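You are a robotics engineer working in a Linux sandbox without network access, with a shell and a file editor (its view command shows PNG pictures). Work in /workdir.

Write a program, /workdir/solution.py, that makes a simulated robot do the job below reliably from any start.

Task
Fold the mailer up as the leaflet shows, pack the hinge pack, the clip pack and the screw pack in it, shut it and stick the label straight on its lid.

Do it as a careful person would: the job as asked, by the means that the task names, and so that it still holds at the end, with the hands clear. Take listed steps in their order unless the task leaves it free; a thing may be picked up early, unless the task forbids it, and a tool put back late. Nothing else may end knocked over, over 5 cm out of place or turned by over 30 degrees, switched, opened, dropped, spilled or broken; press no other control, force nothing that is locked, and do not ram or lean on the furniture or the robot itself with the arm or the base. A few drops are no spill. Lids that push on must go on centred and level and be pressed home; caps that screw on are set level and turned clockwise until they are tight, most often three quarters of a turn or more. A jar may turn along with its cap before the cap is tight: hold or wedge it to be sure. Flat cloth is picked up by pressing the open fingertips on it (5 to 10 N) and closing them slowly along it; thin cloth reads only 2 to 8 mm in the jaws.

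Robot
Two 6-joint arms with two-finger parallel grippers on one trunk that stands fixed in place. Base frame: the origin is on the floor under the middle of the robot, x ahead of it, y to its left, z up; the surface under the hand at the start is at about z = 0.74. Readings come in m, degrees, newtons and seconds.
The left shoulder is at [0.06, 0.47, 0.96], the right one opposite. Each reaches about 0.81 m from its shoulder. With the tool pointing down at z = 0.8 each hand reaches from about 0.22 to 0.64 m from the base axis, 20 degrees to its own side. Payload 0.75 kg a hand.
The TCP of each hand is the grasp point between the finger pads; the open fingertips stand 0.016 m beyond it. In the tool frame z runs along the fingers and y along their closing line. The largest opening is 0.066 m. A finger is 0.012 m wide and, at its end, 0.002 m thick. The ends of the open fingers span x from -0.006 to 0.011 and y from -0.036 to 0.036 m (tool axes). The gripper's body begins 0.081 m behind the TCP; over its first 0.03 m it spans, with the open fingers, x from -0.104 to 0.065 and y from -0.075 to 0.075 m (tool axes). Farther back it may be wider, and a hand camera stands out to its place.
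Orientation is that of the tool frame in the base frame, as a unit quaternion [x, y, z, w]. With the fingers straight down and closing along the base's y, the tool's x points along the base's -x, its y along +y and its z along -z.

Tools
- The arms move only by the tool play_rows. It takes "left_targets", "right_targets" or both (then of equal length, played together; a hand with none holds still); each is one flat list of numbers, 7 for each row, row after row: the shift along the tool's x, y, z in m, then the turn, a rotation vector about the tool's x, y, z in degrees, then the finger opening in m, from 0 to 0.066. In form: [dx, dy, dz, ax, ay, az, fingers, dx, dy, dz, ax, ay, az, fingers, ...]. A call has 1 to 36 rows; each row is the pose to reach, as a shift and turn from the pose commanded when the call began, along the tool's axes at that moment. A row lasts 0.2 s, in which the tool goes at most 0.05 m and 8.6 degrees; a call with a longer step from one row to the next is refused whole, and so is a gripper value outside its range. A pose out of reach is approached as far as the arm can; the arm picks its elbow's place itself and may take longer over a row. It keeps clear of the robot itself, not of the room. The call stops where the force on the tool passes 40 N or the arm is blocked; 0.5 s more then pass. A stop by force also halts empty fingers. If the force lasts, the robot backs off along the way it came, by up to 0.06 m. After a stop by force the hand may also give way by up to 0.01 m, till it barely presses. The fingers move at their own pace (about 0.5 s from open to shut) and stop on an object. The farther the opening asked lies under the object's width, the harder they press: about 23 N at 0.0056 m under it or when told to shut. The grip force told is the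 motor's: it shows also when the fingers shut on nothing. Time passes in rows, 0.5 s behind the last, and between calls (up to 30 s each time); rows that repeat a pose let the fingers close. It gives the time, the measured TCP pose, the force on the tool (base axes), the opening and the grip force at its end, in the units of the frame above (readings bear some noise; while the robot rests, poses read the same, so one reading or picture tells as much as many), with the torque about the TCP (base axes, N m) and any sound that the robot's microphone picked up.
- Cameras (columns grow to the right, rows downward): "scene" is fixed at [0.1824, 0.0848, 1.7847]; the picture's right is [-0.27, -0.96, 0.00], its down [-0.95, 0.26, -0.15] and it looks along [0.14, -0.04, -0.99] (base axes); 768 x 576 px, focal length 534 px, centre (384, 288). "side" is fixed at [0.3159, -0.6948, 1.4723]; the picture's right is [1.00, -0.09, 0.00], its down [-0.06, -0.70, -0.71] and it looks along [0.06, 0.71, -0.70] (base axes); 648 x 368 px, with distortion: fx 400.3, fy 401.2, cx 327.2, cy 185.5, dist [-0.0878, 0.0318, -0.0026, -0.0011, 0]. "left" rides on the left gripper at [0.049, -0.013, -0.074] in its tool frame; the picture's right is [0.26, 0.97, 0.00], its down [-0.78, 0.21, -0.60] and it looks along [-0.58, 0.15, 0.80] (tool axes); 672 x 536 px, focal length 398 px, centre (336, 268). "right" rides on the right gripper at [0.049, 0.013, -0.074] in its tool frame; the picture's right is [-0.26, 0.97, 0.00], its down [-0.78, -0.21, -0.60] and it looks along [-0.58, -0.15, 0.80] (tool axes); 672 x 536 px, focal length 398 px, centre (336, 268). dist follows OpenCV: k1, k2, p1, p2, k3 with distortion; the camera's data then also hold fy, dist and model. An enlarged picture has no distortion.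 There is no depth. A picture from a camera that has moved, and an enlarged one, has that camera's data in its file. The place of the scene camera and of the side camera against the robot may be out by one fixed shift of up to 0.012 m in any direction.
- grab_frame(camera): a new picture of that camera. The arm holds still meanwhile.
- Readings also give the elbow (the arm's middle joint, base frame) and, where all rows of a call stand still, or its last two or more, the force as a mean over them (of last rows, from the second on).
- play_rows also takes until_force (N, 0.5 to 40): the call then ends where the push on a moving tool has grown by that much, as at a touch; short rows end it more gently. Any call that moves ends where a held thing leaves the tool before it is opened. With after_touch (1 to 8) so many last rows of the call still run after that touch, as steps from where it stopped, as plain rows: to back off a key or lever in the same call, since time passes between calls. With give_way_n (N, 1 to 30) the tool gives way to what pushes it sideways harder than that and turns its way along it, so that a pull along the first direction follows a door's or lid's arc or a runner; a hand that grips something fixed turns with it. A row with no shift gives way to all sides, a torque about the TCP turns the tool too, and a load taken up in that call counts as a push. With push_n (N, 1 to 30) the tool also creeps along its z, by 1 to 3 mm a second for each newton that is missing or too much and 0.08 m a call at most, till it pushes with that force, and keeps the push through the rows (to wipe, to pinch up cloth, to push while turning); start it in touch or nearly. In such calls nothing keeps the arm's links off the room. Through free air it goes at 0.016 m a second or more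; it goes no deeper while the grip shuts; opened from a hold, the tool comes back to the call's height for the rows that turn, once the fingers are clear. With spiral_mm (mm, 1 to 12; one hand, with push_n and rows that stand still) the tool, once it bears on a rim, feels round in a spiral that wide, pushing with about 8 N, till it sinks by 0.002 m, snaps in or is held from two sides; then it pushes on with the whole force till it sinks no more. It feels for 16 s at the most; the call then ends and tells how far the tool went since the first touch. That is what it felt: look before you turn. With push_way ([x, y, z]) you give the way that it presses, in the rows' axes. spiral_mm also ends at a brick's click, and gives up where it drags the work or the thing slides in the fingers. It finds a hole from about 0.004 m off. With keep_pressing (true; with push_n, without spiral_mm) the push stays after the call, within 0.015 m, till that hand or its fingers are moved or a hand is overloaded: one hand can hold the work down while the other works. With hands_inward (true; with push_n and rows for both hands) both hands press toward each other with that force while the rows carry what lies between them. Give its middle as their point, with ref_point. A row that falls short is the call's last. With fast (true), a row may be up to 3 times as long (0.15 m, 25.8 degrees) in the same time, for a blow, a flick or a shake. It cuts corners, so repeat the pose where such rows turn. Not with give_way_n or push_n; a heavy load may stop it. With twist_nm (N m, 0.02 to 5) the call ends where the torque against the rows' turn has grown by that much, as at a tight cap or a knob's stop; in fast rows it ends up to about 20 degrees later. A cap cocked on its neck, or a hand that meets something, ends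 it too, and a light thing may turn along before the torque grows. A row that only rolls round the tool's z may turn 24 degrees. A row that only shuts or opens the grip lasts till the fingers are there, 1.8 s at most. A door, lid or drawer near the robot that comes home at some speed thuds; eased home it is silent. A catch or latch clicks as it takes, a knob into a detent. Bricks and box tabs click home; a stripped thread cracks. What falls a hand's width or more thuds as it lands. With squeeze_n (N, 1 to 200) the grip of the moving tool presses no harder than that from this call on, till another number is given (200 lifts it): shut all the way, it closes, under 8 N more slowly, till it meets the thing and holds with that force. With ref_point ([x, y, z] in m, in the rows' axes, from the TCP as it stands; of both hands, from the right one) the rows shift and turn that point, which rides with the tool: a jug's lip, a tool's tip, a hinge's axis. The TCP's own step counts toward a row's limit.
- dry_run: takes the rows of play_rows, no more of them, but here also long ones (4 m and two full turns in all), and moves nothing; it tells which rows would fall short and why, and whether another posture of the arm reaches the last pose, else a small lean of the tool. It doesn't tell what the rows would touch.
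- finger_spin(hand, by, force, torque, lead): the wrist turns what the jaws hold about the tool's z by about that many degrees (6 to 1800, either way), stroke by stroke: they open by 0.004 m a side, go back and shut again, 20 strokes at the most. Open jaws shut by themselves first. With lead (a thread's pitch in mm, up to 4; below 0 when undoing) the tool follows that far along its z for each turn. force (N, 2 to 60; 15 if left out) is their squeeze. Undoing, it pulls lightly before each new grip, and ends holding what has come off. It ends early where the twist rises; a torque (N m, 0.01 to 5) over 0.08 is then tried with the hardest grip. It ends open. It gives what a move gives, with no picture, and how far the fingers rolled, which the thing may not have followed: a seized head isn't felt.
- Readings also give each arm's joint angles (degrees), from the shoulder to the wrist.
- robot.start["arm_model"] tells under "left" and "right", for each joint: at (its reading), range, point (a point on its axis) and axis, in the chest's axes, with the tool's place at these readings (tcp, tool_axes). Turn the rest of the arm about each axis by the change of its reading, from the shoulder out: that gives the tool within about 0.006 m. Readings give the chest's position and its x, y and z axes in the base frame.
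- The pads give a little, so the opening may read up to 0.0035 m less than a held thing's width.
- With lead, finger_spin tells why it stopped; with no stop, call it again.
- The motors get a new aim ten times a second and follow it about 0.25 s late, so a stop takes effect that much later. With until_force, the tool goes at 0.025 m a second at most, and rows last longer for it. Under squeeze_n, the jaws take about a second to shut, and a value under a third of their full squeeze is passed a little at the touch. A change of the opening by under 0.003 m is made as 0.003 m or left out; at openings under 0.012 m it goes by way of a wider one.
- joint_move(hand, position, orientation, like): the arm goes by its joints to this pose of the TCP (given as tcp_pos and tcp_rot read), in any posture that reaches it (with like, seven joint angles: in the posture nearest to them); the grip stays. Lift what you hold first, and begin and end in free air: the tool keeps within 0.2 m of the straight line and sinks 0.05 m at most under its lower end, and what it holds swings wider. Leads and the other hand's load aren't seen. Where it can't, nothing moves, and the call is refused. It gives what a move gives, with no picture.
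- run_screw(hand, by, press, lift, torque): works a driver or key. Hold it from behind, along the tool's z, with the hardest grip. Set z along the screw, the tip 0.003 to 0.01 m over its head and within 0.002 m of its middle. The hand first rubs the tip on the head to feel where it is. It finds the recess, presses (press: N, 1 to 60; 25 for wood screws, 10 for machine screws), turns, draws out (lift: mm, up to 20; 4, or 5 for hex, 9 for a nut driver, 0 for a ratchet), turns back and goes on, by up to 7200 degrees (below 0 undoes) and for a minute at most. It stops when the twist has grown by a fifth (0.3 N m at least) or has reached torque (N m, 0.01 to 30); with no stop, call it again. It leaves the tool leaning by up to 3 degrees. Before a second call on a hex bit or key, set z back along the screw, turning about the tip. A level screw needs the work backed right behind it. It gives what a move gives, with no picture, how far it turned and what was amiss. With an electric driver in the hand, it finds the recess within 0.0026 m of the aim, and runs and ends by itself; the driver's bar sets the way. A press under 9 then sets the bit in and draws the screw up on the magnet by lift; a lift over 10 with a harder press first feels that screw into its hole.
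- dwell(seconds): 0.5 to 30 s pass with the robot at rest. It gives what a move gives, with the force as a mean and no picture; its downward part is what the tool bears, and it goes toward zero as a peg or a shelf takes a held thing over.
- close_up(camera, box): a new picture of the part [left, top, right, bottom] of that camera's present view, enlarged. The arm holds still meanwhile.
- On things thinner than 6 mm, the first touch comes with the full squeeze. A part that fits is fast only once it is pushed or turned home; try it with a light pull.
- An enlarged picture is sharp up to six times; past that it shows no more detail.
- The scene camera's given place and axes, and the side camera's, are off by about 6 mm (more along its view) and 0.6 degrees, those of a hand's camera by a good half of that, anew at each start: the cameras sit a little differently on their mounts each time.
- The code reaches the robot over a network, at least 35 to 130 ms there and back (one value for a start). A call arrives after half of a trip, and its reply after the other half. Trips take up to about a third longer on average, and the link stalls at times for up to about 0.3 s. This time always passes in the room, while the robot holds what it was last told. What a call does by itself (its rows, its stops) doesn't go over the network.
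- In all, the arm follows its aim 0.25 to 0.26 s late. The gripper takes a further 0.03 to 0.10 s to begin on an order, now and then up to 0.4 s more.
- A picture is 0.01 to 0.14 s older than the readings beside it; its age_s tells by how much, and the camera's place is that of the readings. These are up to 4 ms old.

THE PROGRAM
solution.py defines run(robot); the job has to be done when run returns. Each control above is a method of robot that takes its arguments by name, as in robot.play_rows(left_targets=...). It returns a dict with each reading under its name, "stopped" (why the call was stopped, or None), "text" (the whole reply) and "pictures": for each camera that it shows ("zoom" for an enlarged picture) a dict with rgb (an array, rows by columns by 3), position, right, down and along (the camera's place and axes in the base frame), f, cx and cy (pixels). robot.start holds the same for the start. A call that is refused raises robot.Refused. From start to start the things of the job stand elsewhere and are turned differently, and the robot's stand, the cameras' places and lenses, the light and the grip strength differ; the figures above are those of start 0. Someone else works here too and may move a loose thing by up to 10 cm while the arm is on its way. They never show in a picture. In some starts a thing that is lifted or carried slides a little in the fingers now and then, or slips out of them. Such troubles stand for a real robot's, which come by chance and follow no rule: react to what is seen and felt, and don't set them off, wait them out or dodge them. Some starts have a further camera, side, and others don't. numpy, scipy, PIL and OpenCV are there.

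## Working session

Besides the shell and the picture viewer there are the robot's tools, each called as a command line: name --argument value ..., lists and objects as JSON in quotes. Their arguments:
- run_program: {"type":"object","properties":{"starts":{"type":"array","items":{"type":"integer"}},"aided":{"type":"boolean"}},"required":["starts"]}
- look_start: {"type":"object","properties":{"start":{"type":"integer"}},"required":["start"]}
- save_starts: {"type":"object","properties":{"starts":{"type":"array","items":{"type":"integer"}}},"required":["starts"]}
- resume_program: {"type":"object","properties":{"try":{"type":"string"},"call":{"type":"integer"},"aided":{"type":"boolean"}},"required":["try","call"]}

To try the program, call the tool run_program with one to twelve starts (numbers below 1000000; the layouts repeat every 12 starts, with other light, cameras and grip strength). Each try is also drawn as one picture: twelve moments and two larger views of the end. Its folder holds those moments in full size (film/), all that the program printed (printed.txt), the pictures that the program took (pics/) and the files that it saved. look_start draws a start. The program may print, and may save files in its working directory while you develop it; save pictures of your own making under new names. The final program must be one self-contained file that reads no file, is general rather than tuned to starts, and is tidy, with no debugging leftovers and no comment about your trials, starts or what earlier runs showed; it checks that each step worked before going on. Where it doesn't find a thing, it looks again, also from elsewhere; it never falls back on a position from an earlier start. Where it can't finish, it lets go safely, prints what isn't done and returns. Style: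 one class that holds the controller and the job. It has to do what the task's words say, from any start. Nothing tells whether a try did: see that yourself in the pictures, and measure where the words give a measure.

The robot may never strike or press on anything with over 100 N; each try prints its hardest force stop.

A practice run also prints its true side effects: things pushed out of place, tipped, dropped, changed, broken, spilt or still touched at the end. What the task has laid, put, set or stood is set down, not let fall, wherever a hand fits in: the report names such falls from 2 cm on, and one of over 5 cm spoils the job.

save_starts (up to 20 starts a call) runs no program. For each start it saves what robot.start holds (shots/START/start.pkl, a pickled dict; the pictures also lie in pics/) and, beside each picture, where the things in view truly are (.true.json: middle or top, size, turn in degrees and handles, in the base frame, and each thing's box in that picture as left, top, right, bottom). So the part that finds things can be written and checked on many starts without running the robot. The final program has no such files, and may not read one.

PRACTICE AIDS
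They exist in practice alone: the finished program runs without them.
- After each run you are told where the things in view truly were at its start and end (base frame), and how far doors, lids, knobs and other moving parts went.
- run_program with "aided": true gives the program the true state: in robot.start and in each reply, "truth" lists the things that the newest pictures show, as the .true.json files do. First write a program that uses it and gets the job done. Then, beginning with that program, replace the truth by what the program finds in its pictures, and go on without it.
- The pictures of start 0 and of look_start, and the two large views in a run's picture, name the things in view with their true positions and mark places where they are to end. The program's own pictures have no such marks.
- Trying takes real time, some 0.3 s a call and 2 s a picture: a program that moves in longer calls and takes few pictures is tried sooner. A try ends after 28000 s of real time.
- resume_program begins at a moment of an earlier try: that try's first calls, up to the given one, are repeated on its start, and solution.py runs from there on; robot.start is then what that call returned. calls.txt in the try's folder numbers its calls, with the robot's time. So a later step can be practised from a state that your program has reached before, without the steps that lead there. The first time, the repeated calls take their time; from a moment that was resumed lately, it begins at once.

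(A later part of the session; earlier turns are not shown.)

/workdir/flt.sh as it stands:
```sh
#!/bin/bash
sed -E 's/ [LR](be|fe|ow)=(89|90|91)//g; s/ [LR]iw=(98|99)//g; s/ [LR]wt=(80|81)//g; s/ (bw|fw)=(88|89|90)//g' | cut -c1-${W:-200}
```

View /workdir/tmp/a.png

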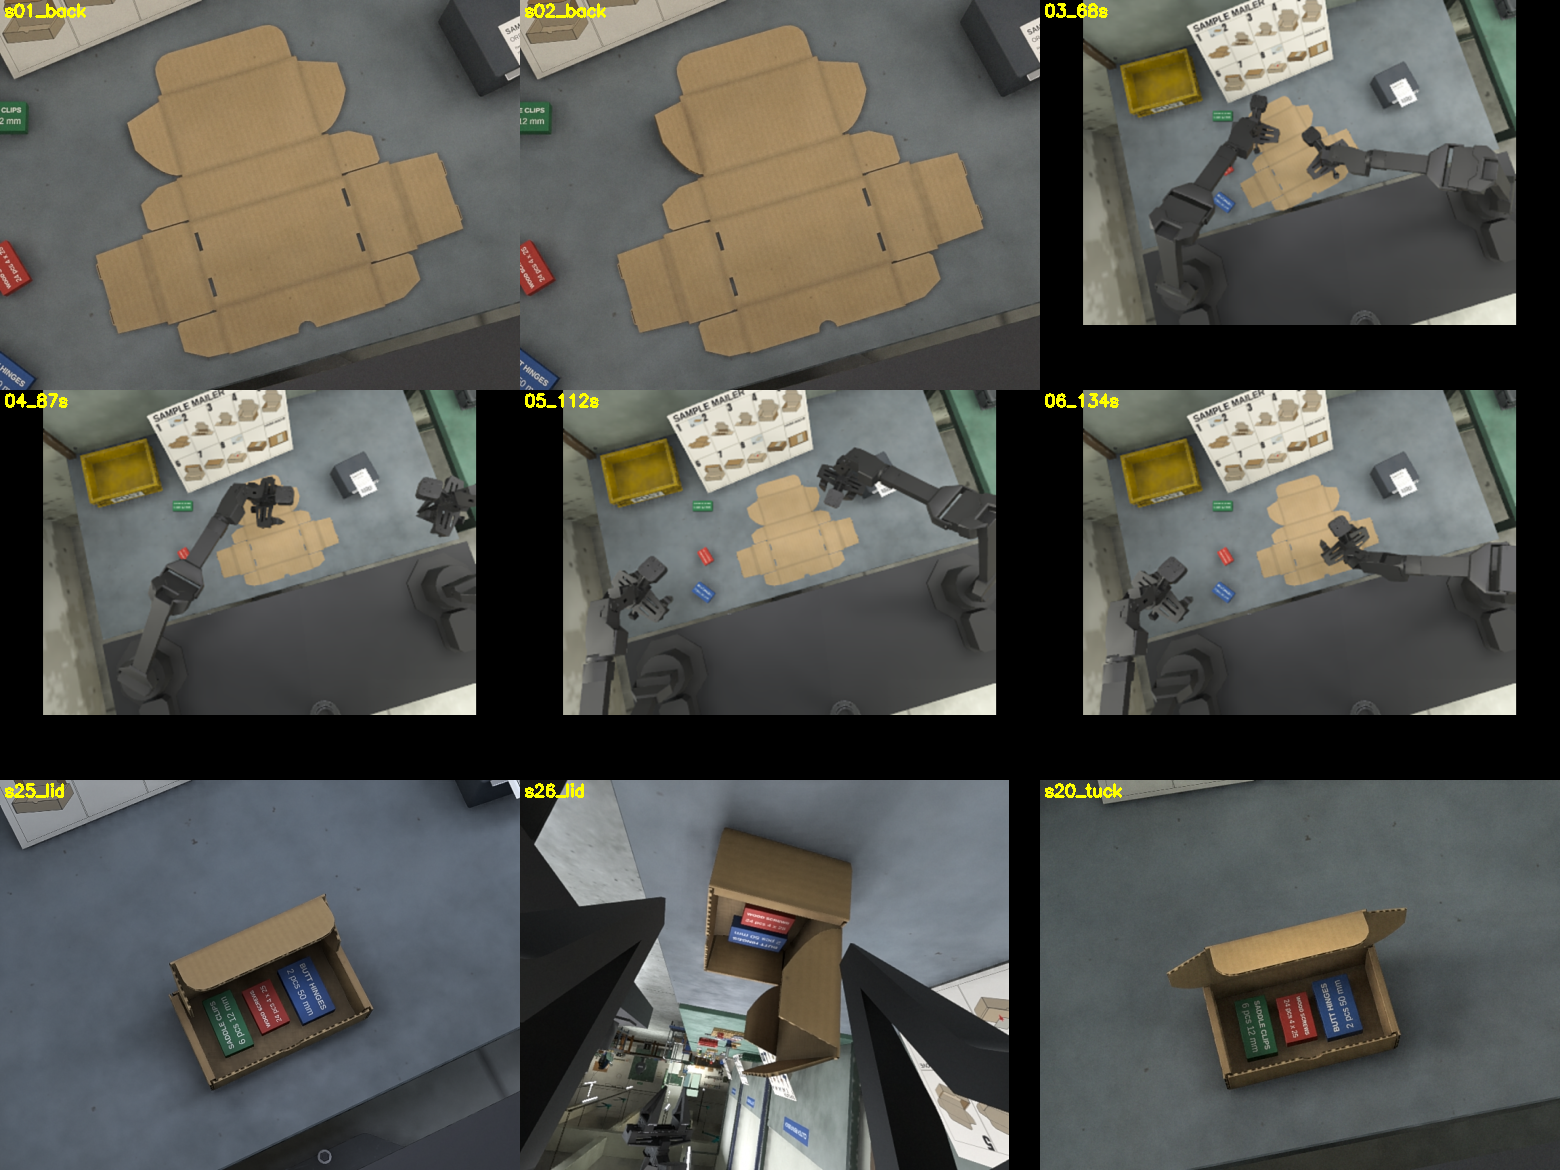

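```bash
cd /workdir && wc -l src/*.py && ls dev | head -100 && cat b.sh sm.sh seg.sh
```

```text
   349 src/a_head.py
   256 src/b_ctl.py
   200 src/c_cal.py
   161 src/c_see.py
   126 src/d_place.py
   105 src/dev.py
   210 src/e_fold.py
   167 src/f_pack.py
    93 src/g_shut.py
   121 src/h_label.py
    69 src/i_job.py
  1857 total
base.py
cal11.py
calan.py
calan2.py
calx.py
chk1.py
chk2.py
ctl.py
design_survey.py
dp.py
dry.py
e1.py
e10.py
e11.py
e12.py
e13.py
e14.py
e15.py
e16.py
e17.py
e18.py
e19.py
e2.py
e20.py
e21.py
e22.py
e23.py
e24.py
e25.py
e26.py
e27.py
e28.py
e29.py
e3.py
e30.py
e31.py
e32.py
e33.py
e34.py
e35.py
e36.py
e37.py
e38.py
e4.py
e5.py
e6.py
e7.py
e8.py
e9.py
fing.py
fr.py
full.py
geo.py
kin.py
kp.py
mont.py
off.py
old_swivel.py
sim.py
vfit.py
vis.py
#!/bin/bash
cd /workdir; cat src/[a-y]_*.py src/dev.py $1 > solution.py; python3 -m py_compile solution.py; date +%T
#!/bin/bash
# summary of all starts of a run number
cd /workdir; for d in $(ls -d runs/$1_start* | sort -V); do echo "--- $d"; grep -E '^=====|^Trouble|^NOT DONE|^ALL DONE|Error|^labelled|^clicks [^2]|^slide|STOP.*(force|block)' $d/log.txt | sed -E 's/^===== (the )?(.*) 0 [0-9]+ [0-9.]+$/\2;/; s/^===== (the )?(.*) ([1-9]) ([0-9]+) [0-9.]+$/**\2 \3@\4;/' | cut -c1-150 | tr '\n' ' ' | sed -E 's/raising the lid; front wall; back wall;/walls;/; s/(left|right) ears; (left|right) side wall; (left|right) inner wall;/\1 end;/g'; echo; done
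#!/bin/bash
# seg.sh run_start 'from pattern' nlines
cd /workdir; grep -v '^== check' runs/$1/log.txt | sed -n "/$2/,\$p" | head -${3:-40} | ./flt.sh | cut -c1-${W:-165}
```

```bash
cd /workdir && cat src/a_head.py src/b_ctl.py
```

```text
"""Fold a roll-end mailer, pack three packs in it, shut it and label it."""
import re
from itertools import product

import cv2
import numpy as np
from scipy.ndimage import map_coordinates
from scipy.optimize import least_squares
from scipy.spatial.transform import Rotation

A = np.array
HANDS = ("left", "right")
SIDE = {"left": -1, "right": 1}     # the end of the mailer (sign of its x) that a hand serves
OTHER = {"left": "right", "right": "left"}

# Lengths are in mm and angles in degrees. The mailer's frame has its origin on the table
# under the middle of the floor, x along the long side and y towards the lid.
TABLE = 740.0
TIP = A([1.5, 0, 16])               # middle of the finger ends, in the tool frame
JOINT_MIN = A([-175, -104, 2, -175, -105, -175.0])
JOINT_MAX = A([175, 70, 178, 175, 126, 175.0])
STIFFNESS = A([43, 265, 227, 10.4, 37, 10.4])   # N m per radian
# How far out an arm may be: its joint zeros, its shoulder, the seat of its fingers and its camera's mount.
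ARM_SPREAD = A([1, 0.7, 0.7, 3, 3, 4, 5, 5, 3, 2.5, 2.5, 2.5, 0.4, 0.4, 0.1, 4, 4, 4, 1, 1, 1])
# A finger: half its width and its thickness at the end, and the slopes of its four faces.
FINGER = (4.92, 2.02, 0.09, 0.425, 0.35, 0.2)
# A hand as boxes, from its fingertips: three stretches of the shut fingers, rail, the two cameras, body.
HAND_BOXES = A([((-10, -9, -20), (8, 9, 0)), ((-20, -20, -50), (14, 20, -20)), ((-30, -36, -97), (20, 36, -50)),
                ((-35, -76, -125), (20, 76, -97)), ((30, -24, -112), (64, 24, -82)), ((-115, -22, -160), (-40, 22, -97)),
                ((-38, -32, -250), (38, 32, -125))])
HAND = np.vstack([np.stack(np.meshgrid(*(np.linspace(a, b, 2 + (b - a) // 20) for a, b in zip(*box))), -1).reshape(-1, 3)
                  for box in HAND_BOXES])
# What stands round the work place: the edge of the robot's stand and the leaflet.
ROOM = A([(180, y, 833) for y in range(-600, 600, 15)]
         + [(615 + 0.45 * z, y, TABLE + z) for y in range(-300, 300, 20) for z in range(0, 260, 20)])
# Azimuth, pitch, roll and place of the right hand for calibration; the left hand mirrors them.
SURVEY = [(230, 80, 0, 160, 140, 70), (200, 50, 0, -40, 100, 110), (110, 60, -120, 180, -20, 150),
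          (160, 80, 30, 160, -60, 80), (160, 40, 150, 220, -20, 150), (220, 40, 150, 140, 20, 150),
          (140, 50, 120, -80, 160, 110), (110, 50, 0, 40, 20, 110)]
UP = A([0, 0, 1.0])
SET = 0.6                           # the share of a fold that a crease keeps when it is held a while
# Where the middle of the mailer's floor is brought: while it is flat, for its left end, and for the rest.
HOME, LEFT_WORK, RIGHT_WORK = A([(338, -15.0), (380, -15), (380, 40)])
# Each pack: its strongest colour and by how much at least, its size, and its place on the mailer's floor.
PACKS = {"hinge pack": (2, 0.28, (70, 42, 17), (46, 6)), "clip pack": (1, 0.2, (70, 36, 17), (-49, 6)),
         "screw pack": (0, 0.45, (55, 36, 17), (-3, 6))}
CUBE = A(list(product((-0.5, 0.5), (-0.5, 0.5), (0, 1))))
PACK_TOP = A(list(product(np.linspace(-0.5, 0.5, 6), np.linspace(-0.5, 0.5, 4), [1])))
# Points round the label with their outward normals; the height of its feeder; its place on the lid.
LABEL_RIM, LABEL_OUT = A([((side * 30, y, 0), (side, 0, 0)) for side in (-1, 1) for y in range(-39, 40, 3)]
                         + [((x, end * 42.5, 0), (0, end, 0)) for end in (-1, 1) for x in range(-27, 28, 3)]).swapaxes(0, 1)
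FEEDER_HEIGHT = 75
LABEL_PLACE = A([20, 2, 56.5])


def turn(axis, angle):
    c, s = np.cos(np.radians(angle)), np.sin(np.radians(angle))
    return A({"x": [[1, 0, 0], [0, c, -s], [0, s, c]], "y": [[c, 0, s], [0, 1, 0], [-s, 0, c]],
              "z": [[c, -s, 0], [s, c, 0], [0, 0, 1]]}[axis])


def rotation(vector):
    return Rotation.from_rotvec(vector, degrees=True).as_matrix()


def rotvec(matrix):
    return Rotation.from_matrix(matrix).as_rotvec(degrees=True)


def norm(v):
    return np.linalg.norm(v, axis=-1)


def unit(v):
    return v / (norm(v)[..., None] + 1e-9)


def wrap(angle, period=360):
    return (angle + period / 2) % period - period / 2


def chain(hand, q):
    """Joint axes, joint points, fingertip place and tool axes for six joint angles."""
    m = SIDE[hand]
    shoulder = A([60, -470.0 * m, 960])
    r0 = turn("z", m * q[0])
    r1 = r0 @ turn("y", q[1])
    r2 = r1 @ turn("y", q[2])
    r3 = r2 @ turn("z", m * q[3])
    tool = r3 @ turn("y", q[4]) @ turn("z", m * q[5])
    elbow = shoulder + r1 @ A([60, 0, 300.0])
    wrist = elbow + 300 * r2[:, 2]
    axes = A([[0, 0, m], r0[:, 1], r0[:, 1], m * r2[:, 2], r3[:, 1], m * tool[:, 2]])
    return axes, A([shoulder, shoulder, elbow, wrist, wrist, wrist]), wrist + tool @ (TIP + [0, 0, 200]), tool


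def forward(hand, q):
    return chain(hand, q)[2:]


def inverse(hand, place, tool, bent=1):
    """The joint angles that put the fingertips there, with the wrist bent down (1) or up (-1), or None."""
    m = SIDE[hand]
    w = place - tool @ (TIP + [0, 0, 200]) - [60, -470.0 * m, 960]
    upper, out = np.hypot(60, 300), np.hypot(w[0], w[1])
    c = (w @ w - upper ** 2 - 300 ** 2) / (600 * upper)
    if abs(c) > 1:
        return None
    bend, kink = np.arccos(c), np.arctan2(60, 300)
    lean = np.arctan2(out, w[2]) - np.arctan2(300 * np.sin(bend), upper + 300 * np.cos(bend))
    q0, q1, q2 = np.degrees([np.arctan2(w[1], w[0]), lean - kink, bend + kink])
    r = (turn("z", q0) @ turn("y", q1 + q2)).T @ tool
    q3, q5 = np.degrees([np.arctan2(bent * r[1, 2], bent * r[0, 2]), np.arctan2(bent * r[2, 1], -bent * r[2, 0])])
    q = A([m * q0, q1, q2, m * q3, bent * np.degrees(np.arccos(np.clip(r[2, 2], -1, 1))), m * q5])
    return q if (q >= JOINT_MIN).all() and (q <= JOINT_MAX).all() else None


def yielding(hand, q, force):
    """Per joint: how far it yields to gravity and to the tool's push, and its friction band."""
    axes, points, tip, tool = chain(hand, q)
    shoulder, elbow, wrist = points[1:4]
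    masses = [(1, 0.8, shoulder + 0.7 * (elbow - shoulder)), (2, 0.55, elbow + 0.6 * (wrist - elbow)),
              (4, 0.15, wrist + 45 * tool[:, 2]), (5, 0.59, wrist + tool @ A([-27, 0, 111]))]
    load = np.zeros(6)
    for last, mass, centre in masses:
        load[:last + 1] += (axes * np.cross(centre - points, [0, 0, -0.00981 * mass])).sum(1)[:last + 1]
    push = (axes * np.cross(tip - points, force / 1000)).sum(1)
    sag = A([0, 0.175, 0.183, 0.35, 0.22, 0]) * load
    band = A([0.27, 0.155, 0.122, 0.17, 0.17, 0.29]) + A([0, 0.091, 0.112, 0, 0, 0]) * abs(load)
    return sag - np.degrees(push / STIFFNESS), band


def pointing(azimuth, pitch, roll=0):
    """Tool axes that point at that azimuth and so far below level; at roll 0 the jaws close level."""
    return turn("z", azimuth) @ turn("y", 90 + pitch) @ turn("z", roll)


def clearance(points, place, tool, opening=0, laden=False):
    """How far a hand in this pose, with a pack in it if it is laden, stays from the nearest of these points."""
    points = (points - place) @ tool
    wider = np.outer([1, 1, 1, 0, 0, 0, 0], [0, opening / 2, 0])
    wider[0] += laden * A([28, 0, 12])
    beyond = np.maximum(HAND_BOXES[:, 0] - wider - points[:, None], points[:, None] - HAND_BOXES[:, 1] - wider)
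    return norm(beyond.clip(0)).min()


def posed(hand, place, azimuth, pitch, roll=0):
    """A place and tool axes given for the right hand, mirrored if it is the left one."""
    m = SIDE[hand]
    return A(place, float) * [m, 1, 1], pointing(90 + m * (azimuth - 90), pitch, m * roll)


# The die-cut blank: half its outline, and the slots in its floor.
HALF = [(0, -98), (6, -99.5), (10, -104), (11.5, -109), (95.5, -109), (95.5, -107.3), (119.5, -105.5),
        (145, -91.5), (145, -60.5), (140.5, -56.5), (98, -56.5), (98, -54), (104, -55.3), (153.3, -55.3),
        (153.3, -51.8), (160.5, -51.5), (212.7, -48.5), (212.7, -39), (215.7, -36.5), (215.7, -20),
        (212.7, -17.5), (212.7, 17.5), (215.7, 20), (215.7, 36.5), (212.7, 39), (212.7, 48.5), (160.5, 51.5),
        (153.3, 51.8), (153.3, 55.3), (104, 55.3), (98, 54), (98, 56.5), (140.5, 56.5), (145, 60.5), (145, 91.5),
        (119.5, 105.5), (95.5, 107.3), (95.5, 109), (87.5, 109), (87.5, 111), (99, 114), (108, 120.5),
        (116.5, 130), (126, 143), (132.7, 155), (132.7, 190.5), (87.5, 206), (87.5, 213), (82, 213), (82, 238),
        (80.5, 246), (75.5, 253.5), (68.5, 258.5), (60, 260.5), (0, 260.5)]
OUTLINE = A(HALF + [(-x, y) for x, y in HALF[-2:0:-1]])
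SLOTS = [A([(x - 2.2, y - 11), (x - 2.2, y + 11), (x + 2.2, y + 11), (x + 2.2, y - 11)])
         for x in (-91.3, 91.3) for y in (-28, 28)]


# The panels of the right half: parent, a point of the crease, the way outward from it, and the outline.
SHAPES = {
    "floor": (None, (0, 0), (0, 0), [(98, -54), (98, 54)]),
    "front": ("floor", (0, -54), (0, -1), [(0, -98), (6, -99.5), (11.5, -109), (95.5, -109), (95.5, -54)]),
    "back": ("floor", (0, 54), (0, 1), [(95.5, 54), (95.5, 109)]),
    "lid": ("back", (0, 109), (0, 1), [(87.5, 109), (87.5, 213)]),
    "tuck": ("lid", (0, 213), (0, 1), [(82, 213), (82, 238), (80.5, 246), (75.5, 253.5), (68.5, 258.5), (60, 260.5)]),
    "front ear": ("front", (95.5, 0), (1, 0), [(95.5, -107.3), (119.5, -105.5), (145, -91.5), (145, -60.5),
                                               (140.5, -56.5), (95.5, -56.5)]),
    "back ear": ("back", (95.5, 0), (1, 0), [(95.5, 56.5), (140.5, 56.5), (145, 60.5), (145, 91.5), (119.5, 105.5),
                                             (95.5, 107.3)]),
    "wing": ("lid", (87.5, 0), (1, 0), [(87.5, 111), (99, 114), (108, 120.5), (116.5, 130), (126, 143), (132.7, 155),
                                        (132.7, 190.5), (87.5, 206)]),
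    "outer": ("floor", (98, 0), (1, 0), [(98, -55), (153.3, -55.3), (153.3, 55.3), (98, 55)]),
    "top": ("outer", (153.3, 0), (1, 0), [(153.3, -51.8), (160.3, -51.5), (160.3, 51.5), (153.3, 51.8)]),
    "inner": ("top", (160.3, 0), (1, 0), [(160.3, -51.5), (212.7, -48.5), (212.7, 48.5), (160.3, 51.5)]),
}


def flat_panels():
    """Each panel's parent, hinge point, way outward and outline; side panels go by (name, side)."""
    found = {}
    for name, (parent, point, outward, outline) in SHAPES.items():
        for side in ((-1, 1) if outward[0] else (0,)):
            key, flip = ((name, side), [side, 1]) if side else (name, [1, 1])
            shape = A(outline) * flip if side else np.vstack([outline, A(outline)[::-1] * [-1, 1]])
            found[key] = (parent if parent in found else (parent, side), np.r_[A(point) * flip, 1.5], A(outward) * flip, shape)
    return found


PANELS = flat_panels()
# The cut edges of each panel, as pairs of points in the middle of the card's thickness.
CUTS = {key: A([[(*a, 1.5), (*b, 1.5)] for a, b in zip(shape, np.roll(shape, -1, 0))
                if norm(b - a) > 4 and cv2.pointPolygonTest(OUTLINE.astype(np.float32), tuple((a + b) / 2), True) < 1.5]).reshape(-1, 2, 3)
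        for key, (*_, shape) in PANELS.items()}


def dots(shape, pitch):
    """Points that cover a polygon."""
    low, high = shape.min(0), shape.max(0)
    grid = product(*(np.linspace(a, b, 2 + int((b - a) / pitch)) for a, b in zip(low, high)))
    return A([*shape, *(p for p in grid if cv2.pointPolygonTest(shape.astype(np.float32), p, True) > -1)])


DOTS = {key: dots(shape, 12) for key, (*_, shape) in PANELS.items()}
# Points round each panel: the panel's number, the place on the flat blank and the way along the rim.
RIM_PANEL, RIM, RIM_ALONG = map(A, zip(*(
    (k, [*point, 1.5], [*unit(b - a), 0]) for k, (*_, shape) in enumerate(PANELS.values())
    for a, b in zip(shape, np.roll(shape, -1, 0)) for point in np.linspace(a, b, 1 + round(norm(b - a) / 5))[1:-1])))


# How the outer wall, top and inner wall of a side may stand, from flat to locked.
SIDE_STATES = [(0, 0, 0), (0, 20, 0), (20, 30, 0), (40, 45, 3), (55, 55, 5), (66, 59, 6), (75, 62, 20), (80, 65, 40),
               (90, 85, 45), (90, 95, 60), (90, 90, 90)]


# How lid and tuck flap may stand once the flap is creased, from upright to shut.
LID_STATES = [{"lid": lid, "tuck": 64 if lid < 66 else 88} for lid in range(0, 91, 3)]


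def side_folds(side, angles):
    return {(name, side): float(angle) for name, angle in zip(("outer", "top", "inner"), angles)}


def panels(folds):
    """Axes, shift and flat outline of each panel for these crease angles."""
    found = {}
    for key, (parent, hinge, outward, shape) in PANELS.items():
        axes, shift = found.get(parent, (np.eye(3), np.zeros(3)))[:2]
        fold = turn("y", -outward[0] * folds.get(key, 0)) if outward[0] else turn("x", outward[1] * folds.get(key, 0))
        found[key] = (axes @ fold, shift + axes @ (hinge - fold @ hinge), shape)
    return found


def spot(folds, panel, x, y, z=1.5):
    """Where a point of the flat blank comes to lie."""
    axes, shift, _ = panels(folds)[panel]
    return axes @ [x, y, z] + shift


# Strokes of the right hand that fold a panel; the left hand mirrors them. Each row: the crease's angle; the
# point that the finger touches, as on the flat blank; azimuth, pitch and roll of the hand; its opening; its push.
PAGE = [(0, 104, 180, 9.7, 180, 36, 90, 66, 0), (10, 104.5, 179, 16, 173, 24, 72, 66, 0.8),
        (20, 105, 178, 18.5, 171, 16, 60, 66, 1.1), (50, 105, 178, 18.5, 172, 16, 35, 66, 1.1),
        (90, 105, 178, 18.5, 168, 16, 10, 66, 1.1)]
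BACK = [(40, 80, 185, 3, 187, 8, 45, 0, 1), (70, 80, 185, 5, 200, 10, 30, 0, 1), (90, 80, 185, 5, 205, 15, 20, 0, 1),
        (130, 80, 185, 6, 203, 35, 0, 0, 1), (170, 80, 185, 7, 198, 55, 0, 0, 1)]
BACK_LOW = [(70, 70, 122, -3, 207, 27, 40, 0, 1.7), (95, 70, 122, -2.5, 217, 33, 40, 0, 1.7),
            (125, 70, 122, -2, 226, 36, 40, 0, 1.7), (152, 70, 122, -1.5, 226, 38, 40, 0, 1.9)]
FRONT = [(20, -25, -97, -14.5, 135, 76, 135, 66, 2.3), (50, -25, -92, -7, 135, 76, 135, 66, 2.3),
         (75, -25, -91, 0, 135, 76, 135, 66, 2.8), (90, -25, -92, 0, 132, 72, 126, 66, 3.2),
         (125, -25, -93, 0, 130, 64, 112, 66, 3.2), (160, -25, -94, 0, 130, 62, 106, 66, 3.4)]
EARS = {"front ear": [(0, 133, -81, -3, 178, 42, 120, 0, 0.9), (45, 133, -81, -2.5, 170, 41, 120, 0, 0.9),
                      (90, 133, -81, -2.5, 169, 40, 112, 0, 0.9), (120, 133, -81, -2.5, 175, 41, 100, 0, 0.9),
                      (150, 133, -81, -2.5, 184, 42, 110, 0, 0.9)],
        "back ear": [(0, 133, 81, -3, 202, 47, 100, 0, 0.9), (45, 133, 81, -2.5, 188, 40, 100, 0, 0.9),
                     (90, 133, 81, -2.5, 172, 39, 80, 0, 0.9), (150, 133, 81, -2.5, 157, 39, 80, 0, 0.9)]}
WING = [(0, 122, 160, -3, 208, 22, -90, 0, 1.8), (30, 122, 160, -2.5, 200, 22, -90, 0, 1.8),
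        (90, 122, 160, -2.5, 180, 22, -90, 0, 1.8), (145, 122, 160, -2.5, 160, 22, -90, 0, 1.8),
        (170, 122, 160, -2.5, 149, 22, -90, 0, 1.8)]
NUDGE = {"back": BACK_LOW, "front": [(0, 76, -100, -3, 90, 75, 0, 0, 0.6)]}
# Strokes that fold a side, in the plane across its creases. Each row: x and z of the finger that works; pitch
# and opening of the hand; the push along x and z. RAISE works with the lower finger and ROLL with the upper one.
< truncated lines 270-333 >
...xel(points + outward) - at) * n).sum(1))[:, None]
        steps = np.arange(-reach - 2, reach + 2.01, 0.5)
        where = (at[:, None] + n[:, None] * steps[:, None] - 0.5).transpose(2, 0, 1)[::-1]
        value = map_coordinates(image, where, order=1, mode="nearest")
        fall, steps = value[:, 2:-2] if ridge else value[:, :-4] - value[:, 4:], steps[2:-2]
        if hidden is not None:
            fall *= map_coordinates(hidden, where, order=0, mode="nearest")[:, 2:-2] == 0
        j = np.argmax(fall[:, 1:-1] * (1 - 0.3 * (steps[1:-1] / (reach + 1)) ** 2), 1) + 1
        before, peak, after = (fall[np.arange(len(j)), j + k] for k in (-1, 0, 1))
        shift = steps[j] + 0.5 * np.clip((before - after) / (2 * (before - 2 * peak + after) - 1e-9), -1, 1)
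        return at + n * shift[:, None], n, peak * (self.holds(at) & (abs(shift) < reach))


class Trouble(Exception):
    """A step could not be done."""


class Job:
    # ------------------------------------------------------------------ the arms
    def __init__(self, robot):
        self.robot, self.now = robot, robot.start
        self.table = TABLE
        self.origin, self.yaw = A([350, 0, TABLE]), -90.0       # the mailer's frame
        self.zero = {h: np.zeros(6) for h in HANDS}             # true less read joint angles
        self.mount = {h: np.zeros(6) for h in HANDS}            # true less told place of a hand camera
        self.scene_fix = np.zeros(6)
        self.shift = {h: np.zeros(3) for h in HANDS}            # true less told place of a shoulder
        self.wrist = {h: np.zeros(6) for h in HANDS}            # true less told seat of the fingers
        self.folds = dict.fromkeys(list(PANELS)[1:], 0.0)       # the angle of each crease
        self.room = ROOM                                        # points on other things, in the base frame
        self.grip, self.bent = {h: 66.0 for h in HANDS}, {h: 1 for h in HANDS}
        self.sent, self.goal, self.way, self.trim, self.push = {}, {}, {}, {}, {}
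        self.clicks = 0                                         # how many the microphone has picked up
        self.locked = set()                                     # sides whose tabs have clicked
        self.packs = {}                                         # each pack's foot, yaw and size as last seen
        self.adrift = set()                                     # hands whose command is not exactly known
        for h in HANDS:
            self.push[h] = np.zeros(3)
            self.rest(h)
        self.scene = View(robot.start["pictures"]["scene"])

    def call(self, name, **arguments):
        try:
            reply = getattr(self.robot, name)(**arguments)
        except self.robot.Refused as refusal:
            raise Trouble(str(refusal)) from None
        if "left_tcp_pos" in reply:
            self.now = reply
        self.clicks += sum(heard.count("click") for heard in re.findall("heard:.*", reply["text"]))
        return reply

    def reading(self, h):
        tool = Rotation.from_quat(self.now[h + "_tcp_rot"]).as_matrix()
        return 1000 * A(self.now[h + "_tcp_pos"]) + tool @ TIP, tool

    def joints(self, h):
        """The joint angles as read, refined by the finer reading of the tool's pose."""
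        coarse = np.delete(A(self.now[h + "_joint angles"], float), 2)
        fine = inverse(h, *self.reading(h), np.copysign(1, coarse[4]))
        return fine if fine is not None and abs(fine - coarse).max() < 1 else coarse

    def opening(self, h):
        return 1000 * self.now[h + "_opening"]

    def stopped(self, h):
        """After a stop the robot commands the pose that it measured; an arm that rests on nothing has sagged since."""
        q = self.joints(h)
        self.sent[h] = forward(h, q - (self.push[h][2] > -10) * yielding(h, q, np.zeros(3))[0])
        self.adrift.add(h)

    def rest(self, h):
        """Takes the arm's present pose as its aim."""
        self.stopped(h)
        self.goal[h], self.way[h], self.trim[h], self.push[h] = self.joints(h), np.zeros(6), np.zeros(6), np.zeros(3)

    def anchor(self, h):
        """Rows are relative; in free air, this gives the hand the command that it is thought to have."""
        place, tool = self.sent[h]
        self.call("joint_move", hand=h, position=((place - tool @ TIP) / 1000).tolist(),
                  orientation=Rotation.from_matrix(tool).as_quat().tolist(), like=np.insert(self.goal[h], 2, 0).tolist())
        self.adrift.discard(h)

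    def rebend(self, h, bent):
        """Bends a wrist down (1) or up (-1), high over its own side of the table."""
        if self.bent[h] != bent:
            place = self.local([440, -330 * SIDE[h], self.table + 220])
            tools = {1: pointing(25 * SIDE[h] - self.yaw, 78), -1: pointing(10 * SIDE[h] - self.yaw, 28, 90 * SIDE[h])}
            self.fly(**{h: (place, tools[-bent])})
            self.bent[h] = bent
            q = self.goal[h] = self.solve(h, place, tools[bent])
            self.sent[h] = forward(h, q - yielding(h, q, np.zeros(3))[0])
            self.anchor(h)

    def world(self, place):
        return self.origin + A(place, float) @ turn("z", self.yaw).T

    def local(self, place):
        return (A(place, float) - self.origin) @ turn("z", self.yaw)

    def true_pose(self, h, q):
        place, tool = forward(h, q + self.zero[h])
        return place + self.shift[h] + tool @ self.wrist[h][:3], tool @ rotation(self.wrist[h][3:])

    def pose_at(self, h, q):
        place, tool = self.true_pose(h, q)
        return self.local(place), turn("z", -self.yaw) @ tool

    def pose(self, h):
        """Where the fingertips truly are, in the mailer's frame."""
        return self.pose_at(h, self.joints(h))

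    def aim(self, h):
        return self.pose_at(h, self.goal[h])

    def lag(self, h):
        return self.pose(h)[0] - self.aim(h)[0]

    def solve(self, h, place, tool):
        tool = turn("z", self.yaw) @ tool @ rotation(-self.wrist[h][3:])
        q = inverse(h, self.world(place) - self.shift[h] - tool @ self.wrist[h][:3], tool, self.bent[h])
        return None if q is None else q - self.zero[h]

    def easy(self, h, place, tool):
        """Whether a pose lies well within reach, with the wrist bent enough to be steered."""
        q = self.solve(h, place, tool)
        return q is not None and q[2] > 34 and abs(q[4]) > 24

    def path(self, h, stops, step=30, swing=6.5):
        """Rows (joints, opening, push) through stops of (place, tool axes, opening, push); None keeps one."""
        rows = []
        last = [*self.aim(h), self.grip[h], self.push[h]]
        for stop in stops:
            stop = list(stop) + [None] * 4
            new = [a if b is None else A(b, float) for a, b in zip(last, stop)]
            spin = rotvec(last[1].T @ new[1])
            n = int(np.ceil(max(1, norm(new[0] - last[0]) / step, norm(spin) / swing, norm(new[3] - last[3]) / 4) - 1e-3))
            for u in np.arange(1, n + 1) / n:
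                place = last[0] + u * (new[0] - last[0])
                q = self.solve(h, place, last[1] @ rotation(u * spin))
                if q is None:
                    raise Trouble(f"the {h} hand cannot reach {np.round(self.world(place))}")
                rows.append((q, float(new[2]), last[3] + u * (new[3] - last[3])))
            last = new
        return rows

    @staticmethod
    def sweep(h, q0, q1):
        """Joint angles, row by row, of a quick move through free air."""
        places, tools = zip(*(forward(h, q) for q in np.linspace(q0, q1, 11)))
        pace = max(norm(np.diff(places, axis=0)).max() / 72,
                   max(norm(rotvec(a.T @ b)) for a, b in zip(tools, tools[1:])) / 17)
        n = int(np.ceil(10 * pace)) + 1
        return [q0 + u * (q1 - q0) for u in (np.r_[0.5, np.arange(1.5, n - 1), n - 1] / (n - 1) if n > 1 else [1])]

    def obstacles(self, h, but=None):
        """Points on all that a hand has to keep clear of, but for the pack of that name."""
        card = np.vstack([DOTS[key] @ axes[:, :2].T + shift + 1.5 * axes[:, 2]
                          for key, (axes, shift, _) in panels(self.folds).items()])
        place, tool = self.aim(OTHER[h])
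        return np.vstack([card[card[:, 2] > 6], place + HAND @ tool.T, self.local(self.room)]
                         + [self.local(self.pack_top(name)) for name in self.packs if name != but])

    def route(self, h, place, tool, grip=None, load=None):
        """Rows that take the arm by its joints to a pose, with a detour where the direct way is not clear."""
        grip = self.grip[h] if grip is None else grip
        start, goal, points = self.goal[h], self.solve(h, place, tool), self.obstacles(h, load)
        width = max(grip, self.grip[h], self.opening(h))
        if goal is None:
            raise Trouble(f"the {h} hand cannot reach {np.round(self.world(place))}")

        def near(q):
            place, tool = self.pose_at(h, q)
            ways = [(0, 0, 70), (0, -50, 90), (90 * SIDE[h], -30, 60), -90 * tool[:, 2], (0, -40, 170), (120 * SIDE[h], -60, 150)]
            ways = [(0, 0, 30), (70 * SIDE[h], 0, 10), (90 * SIDE[h], -60, 20), (0, -70, 20), *ways[:2]] if load else ways
            return [q] + [v for v in (self.solve(h, place + way, tool) for way in ways) if v is not None]

        def risk(q0, q1):
            count = 2 + int(abs(q1 - q0).max() / 3)
            poses = [self.pose_at(h, q) for q in np.linspace(q0, q1, count)[1:-1]]
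            return sum(max(0, 22 - min(clearance(points, *pose, width, bool(load)), pose[0][2] + 5)) ** 2 / 20
                       for pose in poses) + abs(q1 - q0).max() / 30

        legs = [(start, goal)]
        if risk(start, goal) > abs(goal - start).max() / 30 + 3:
            outs, ins = ([(risk(q, v), v) for v in near(q)] for q in (start, goal))
            (_, out), (_, into) = min(product(outs, ins), key=lambda p: p[0][0] + p[1][0] + risk(p[0][1], p[1][1]))
            legs = [(a, b) for a, b in ((start, out), (out, into), (into, goal)) if a is not b]
        rows = [q for a, b in legs for q in [*self.sweep(h, a, b), b]][:-1]
        return [(q, grip, np.zeros(3)) for q in rows]

    def play(self, plans, ways=None, resume=6, **options):
        """Plays rows for one hand or both, with each joint's sag and friction made up for."""
        count = max(map(len, plans.values()))
        for first in range(0, count, 36):
            targets = {}
            for h, plan in plans.items():
                origin, axes = self.sent[h]
                origin, targets[h + "_targets"] = origin - axes @ TIP, []
                for k in range(first, min(first + 36, count)):
                    q, self.grip[h], self.push[h] = plan[min(k, len(plan) - 1)]
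                    self.way[h] = ways[h] if ways else np.clip(self.way[h] + (q - self.goal[h]) / 0.1, -1, 1)
                    self.goal[h] = q
                    sag, band = yielding(h, q, turn("z", self.yaw) @ self.push[h])
                    place, tool = self.sent[h] = forward(h, q - sag + band * self.way[h] + self.trim[h])
                    shift = (place - tool @ TIP - origin) @ axes / 1000
                    targets[h + "_targets"] += [*map(float, shift), *map(float, rotvec(axes.T @ tool)),
                                                float(np.clip(self.grip[h] / 1000, 0, 0.066))]
            reply = self.call("play_rows", **targets, **options)
            if "held thing" in (reply["stopped"] or "") and resume:
                # Card that yields between the fingers is taken for a thing that slips: go on from there.
                done = first + int(re.search(r"row (\d+)", reply["stopped"])[1]) - 1
                for h in HANDS:
                    self.stopped(h)
                rest = {h: plans.get(h, [])[done:] or [(self.goal[h], self.grip[h], self.push[h])] for h in HANDS}
                return self.play(rest, resume=resume - 1, **options)
            astray = any(norm(self.lag(h)) > 35 + 5 * norm(self.push[h][:2]) for h in plans)
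            if reply["stopped"] or "out of reach" in reply["text"] or astray:
                for h in HANDS if reply["stopped"] else plans:
                    self.rest(h)
                raise Trouble(reply["stopped"] or "a hand fell short of its way")

    def go(self, h, *stops, step=30, swing=6.5, **options):
        """Takes a hand through stops. If the other holds the mailer down, it takes up the sideways push."""
        plans, other = {h: self.path(h, stops, step, swing)}, OTHER[h]
        if self.push[other][2] < -10:
            plans[other] = [(self.goal[other], self.grip[other], self.push[other] + 0.8 * (self.push[h] - push) * [1, 1, 0])
                            for *_, push in plans[h]]
        self.play(plans, **options)

    def fly(self, **poses):
        """Takes hands through free air to (place, tool axes[, opening])."""
        for h in poses:
            self.trim[h] = np.zeros(6)
        self.play({h: self.route(h, *pose) for h, pose in poses.items()}, fast=True)
        for h in self.adrift & set(poses):
            self.anchor(h)

    def settle(self, *hands, within=0.8, tries=4):
        """Trims the command of hands in free air till they stand where they should."""
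        for _ in range(tries):
            plans, ways = {}, {}
            for h in (h for h in hands if norm(self.lag(h)) > within):
                if norm(self.lag(h)) > 18:
                    raise Trouble(f"something is in the {h} hand's way")
                error = self.goal[h] - self.joints(h)
                error *= abs(error) > [0.04, 0.04, 0.05, 0.1, 0.1, 0.3]
                back = (error != 0) & (error * self.way[h] <= 0)
                self.trim[h] = self.trim[h] + np.clip(np.where(back, 0.5, 1) * error, -1, 1)
                plans[h], ways[h] = [(self.goal[h], self.grip[h], self.push[h])], np.where(back, np.sign(error), self.way[h])
            if not plans:
                break
            self.play(plans, ways)

    def park(self, *hands):
        """Takes hands up and aside, out of the scene camera's way."""
        for h in hands:
            self.rebend(h, 1)
        self.fly(**{h: (self.local([300, -400 * SIDE[h], self.table + 230]),
                        pointing(55 * SIDE[h] - self.yaw, 75)) for h in hands})

    def let_go(self):
        """Takes all pushes off and draws the hands back from the work, the one that holds it down last."""
        for h in sorted(HANDS, key=lambda h: -self.push[h][2]):
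            place, tool = self.aim(h)
            ways = (-65 * tool[:, 2] + 10 * UP, 65 * UP, 30 * UP) if place[2] < 170 else ()
            for way in ways:
                try:
                    self.go(h, (None, None, None, 0 * UP), (None, None, min(66, self.opening(h) + 10)), (None,),
                            (place + way,), step=12)
                    break
                except Trouble:
                    place = self.aim(h)[0]
```

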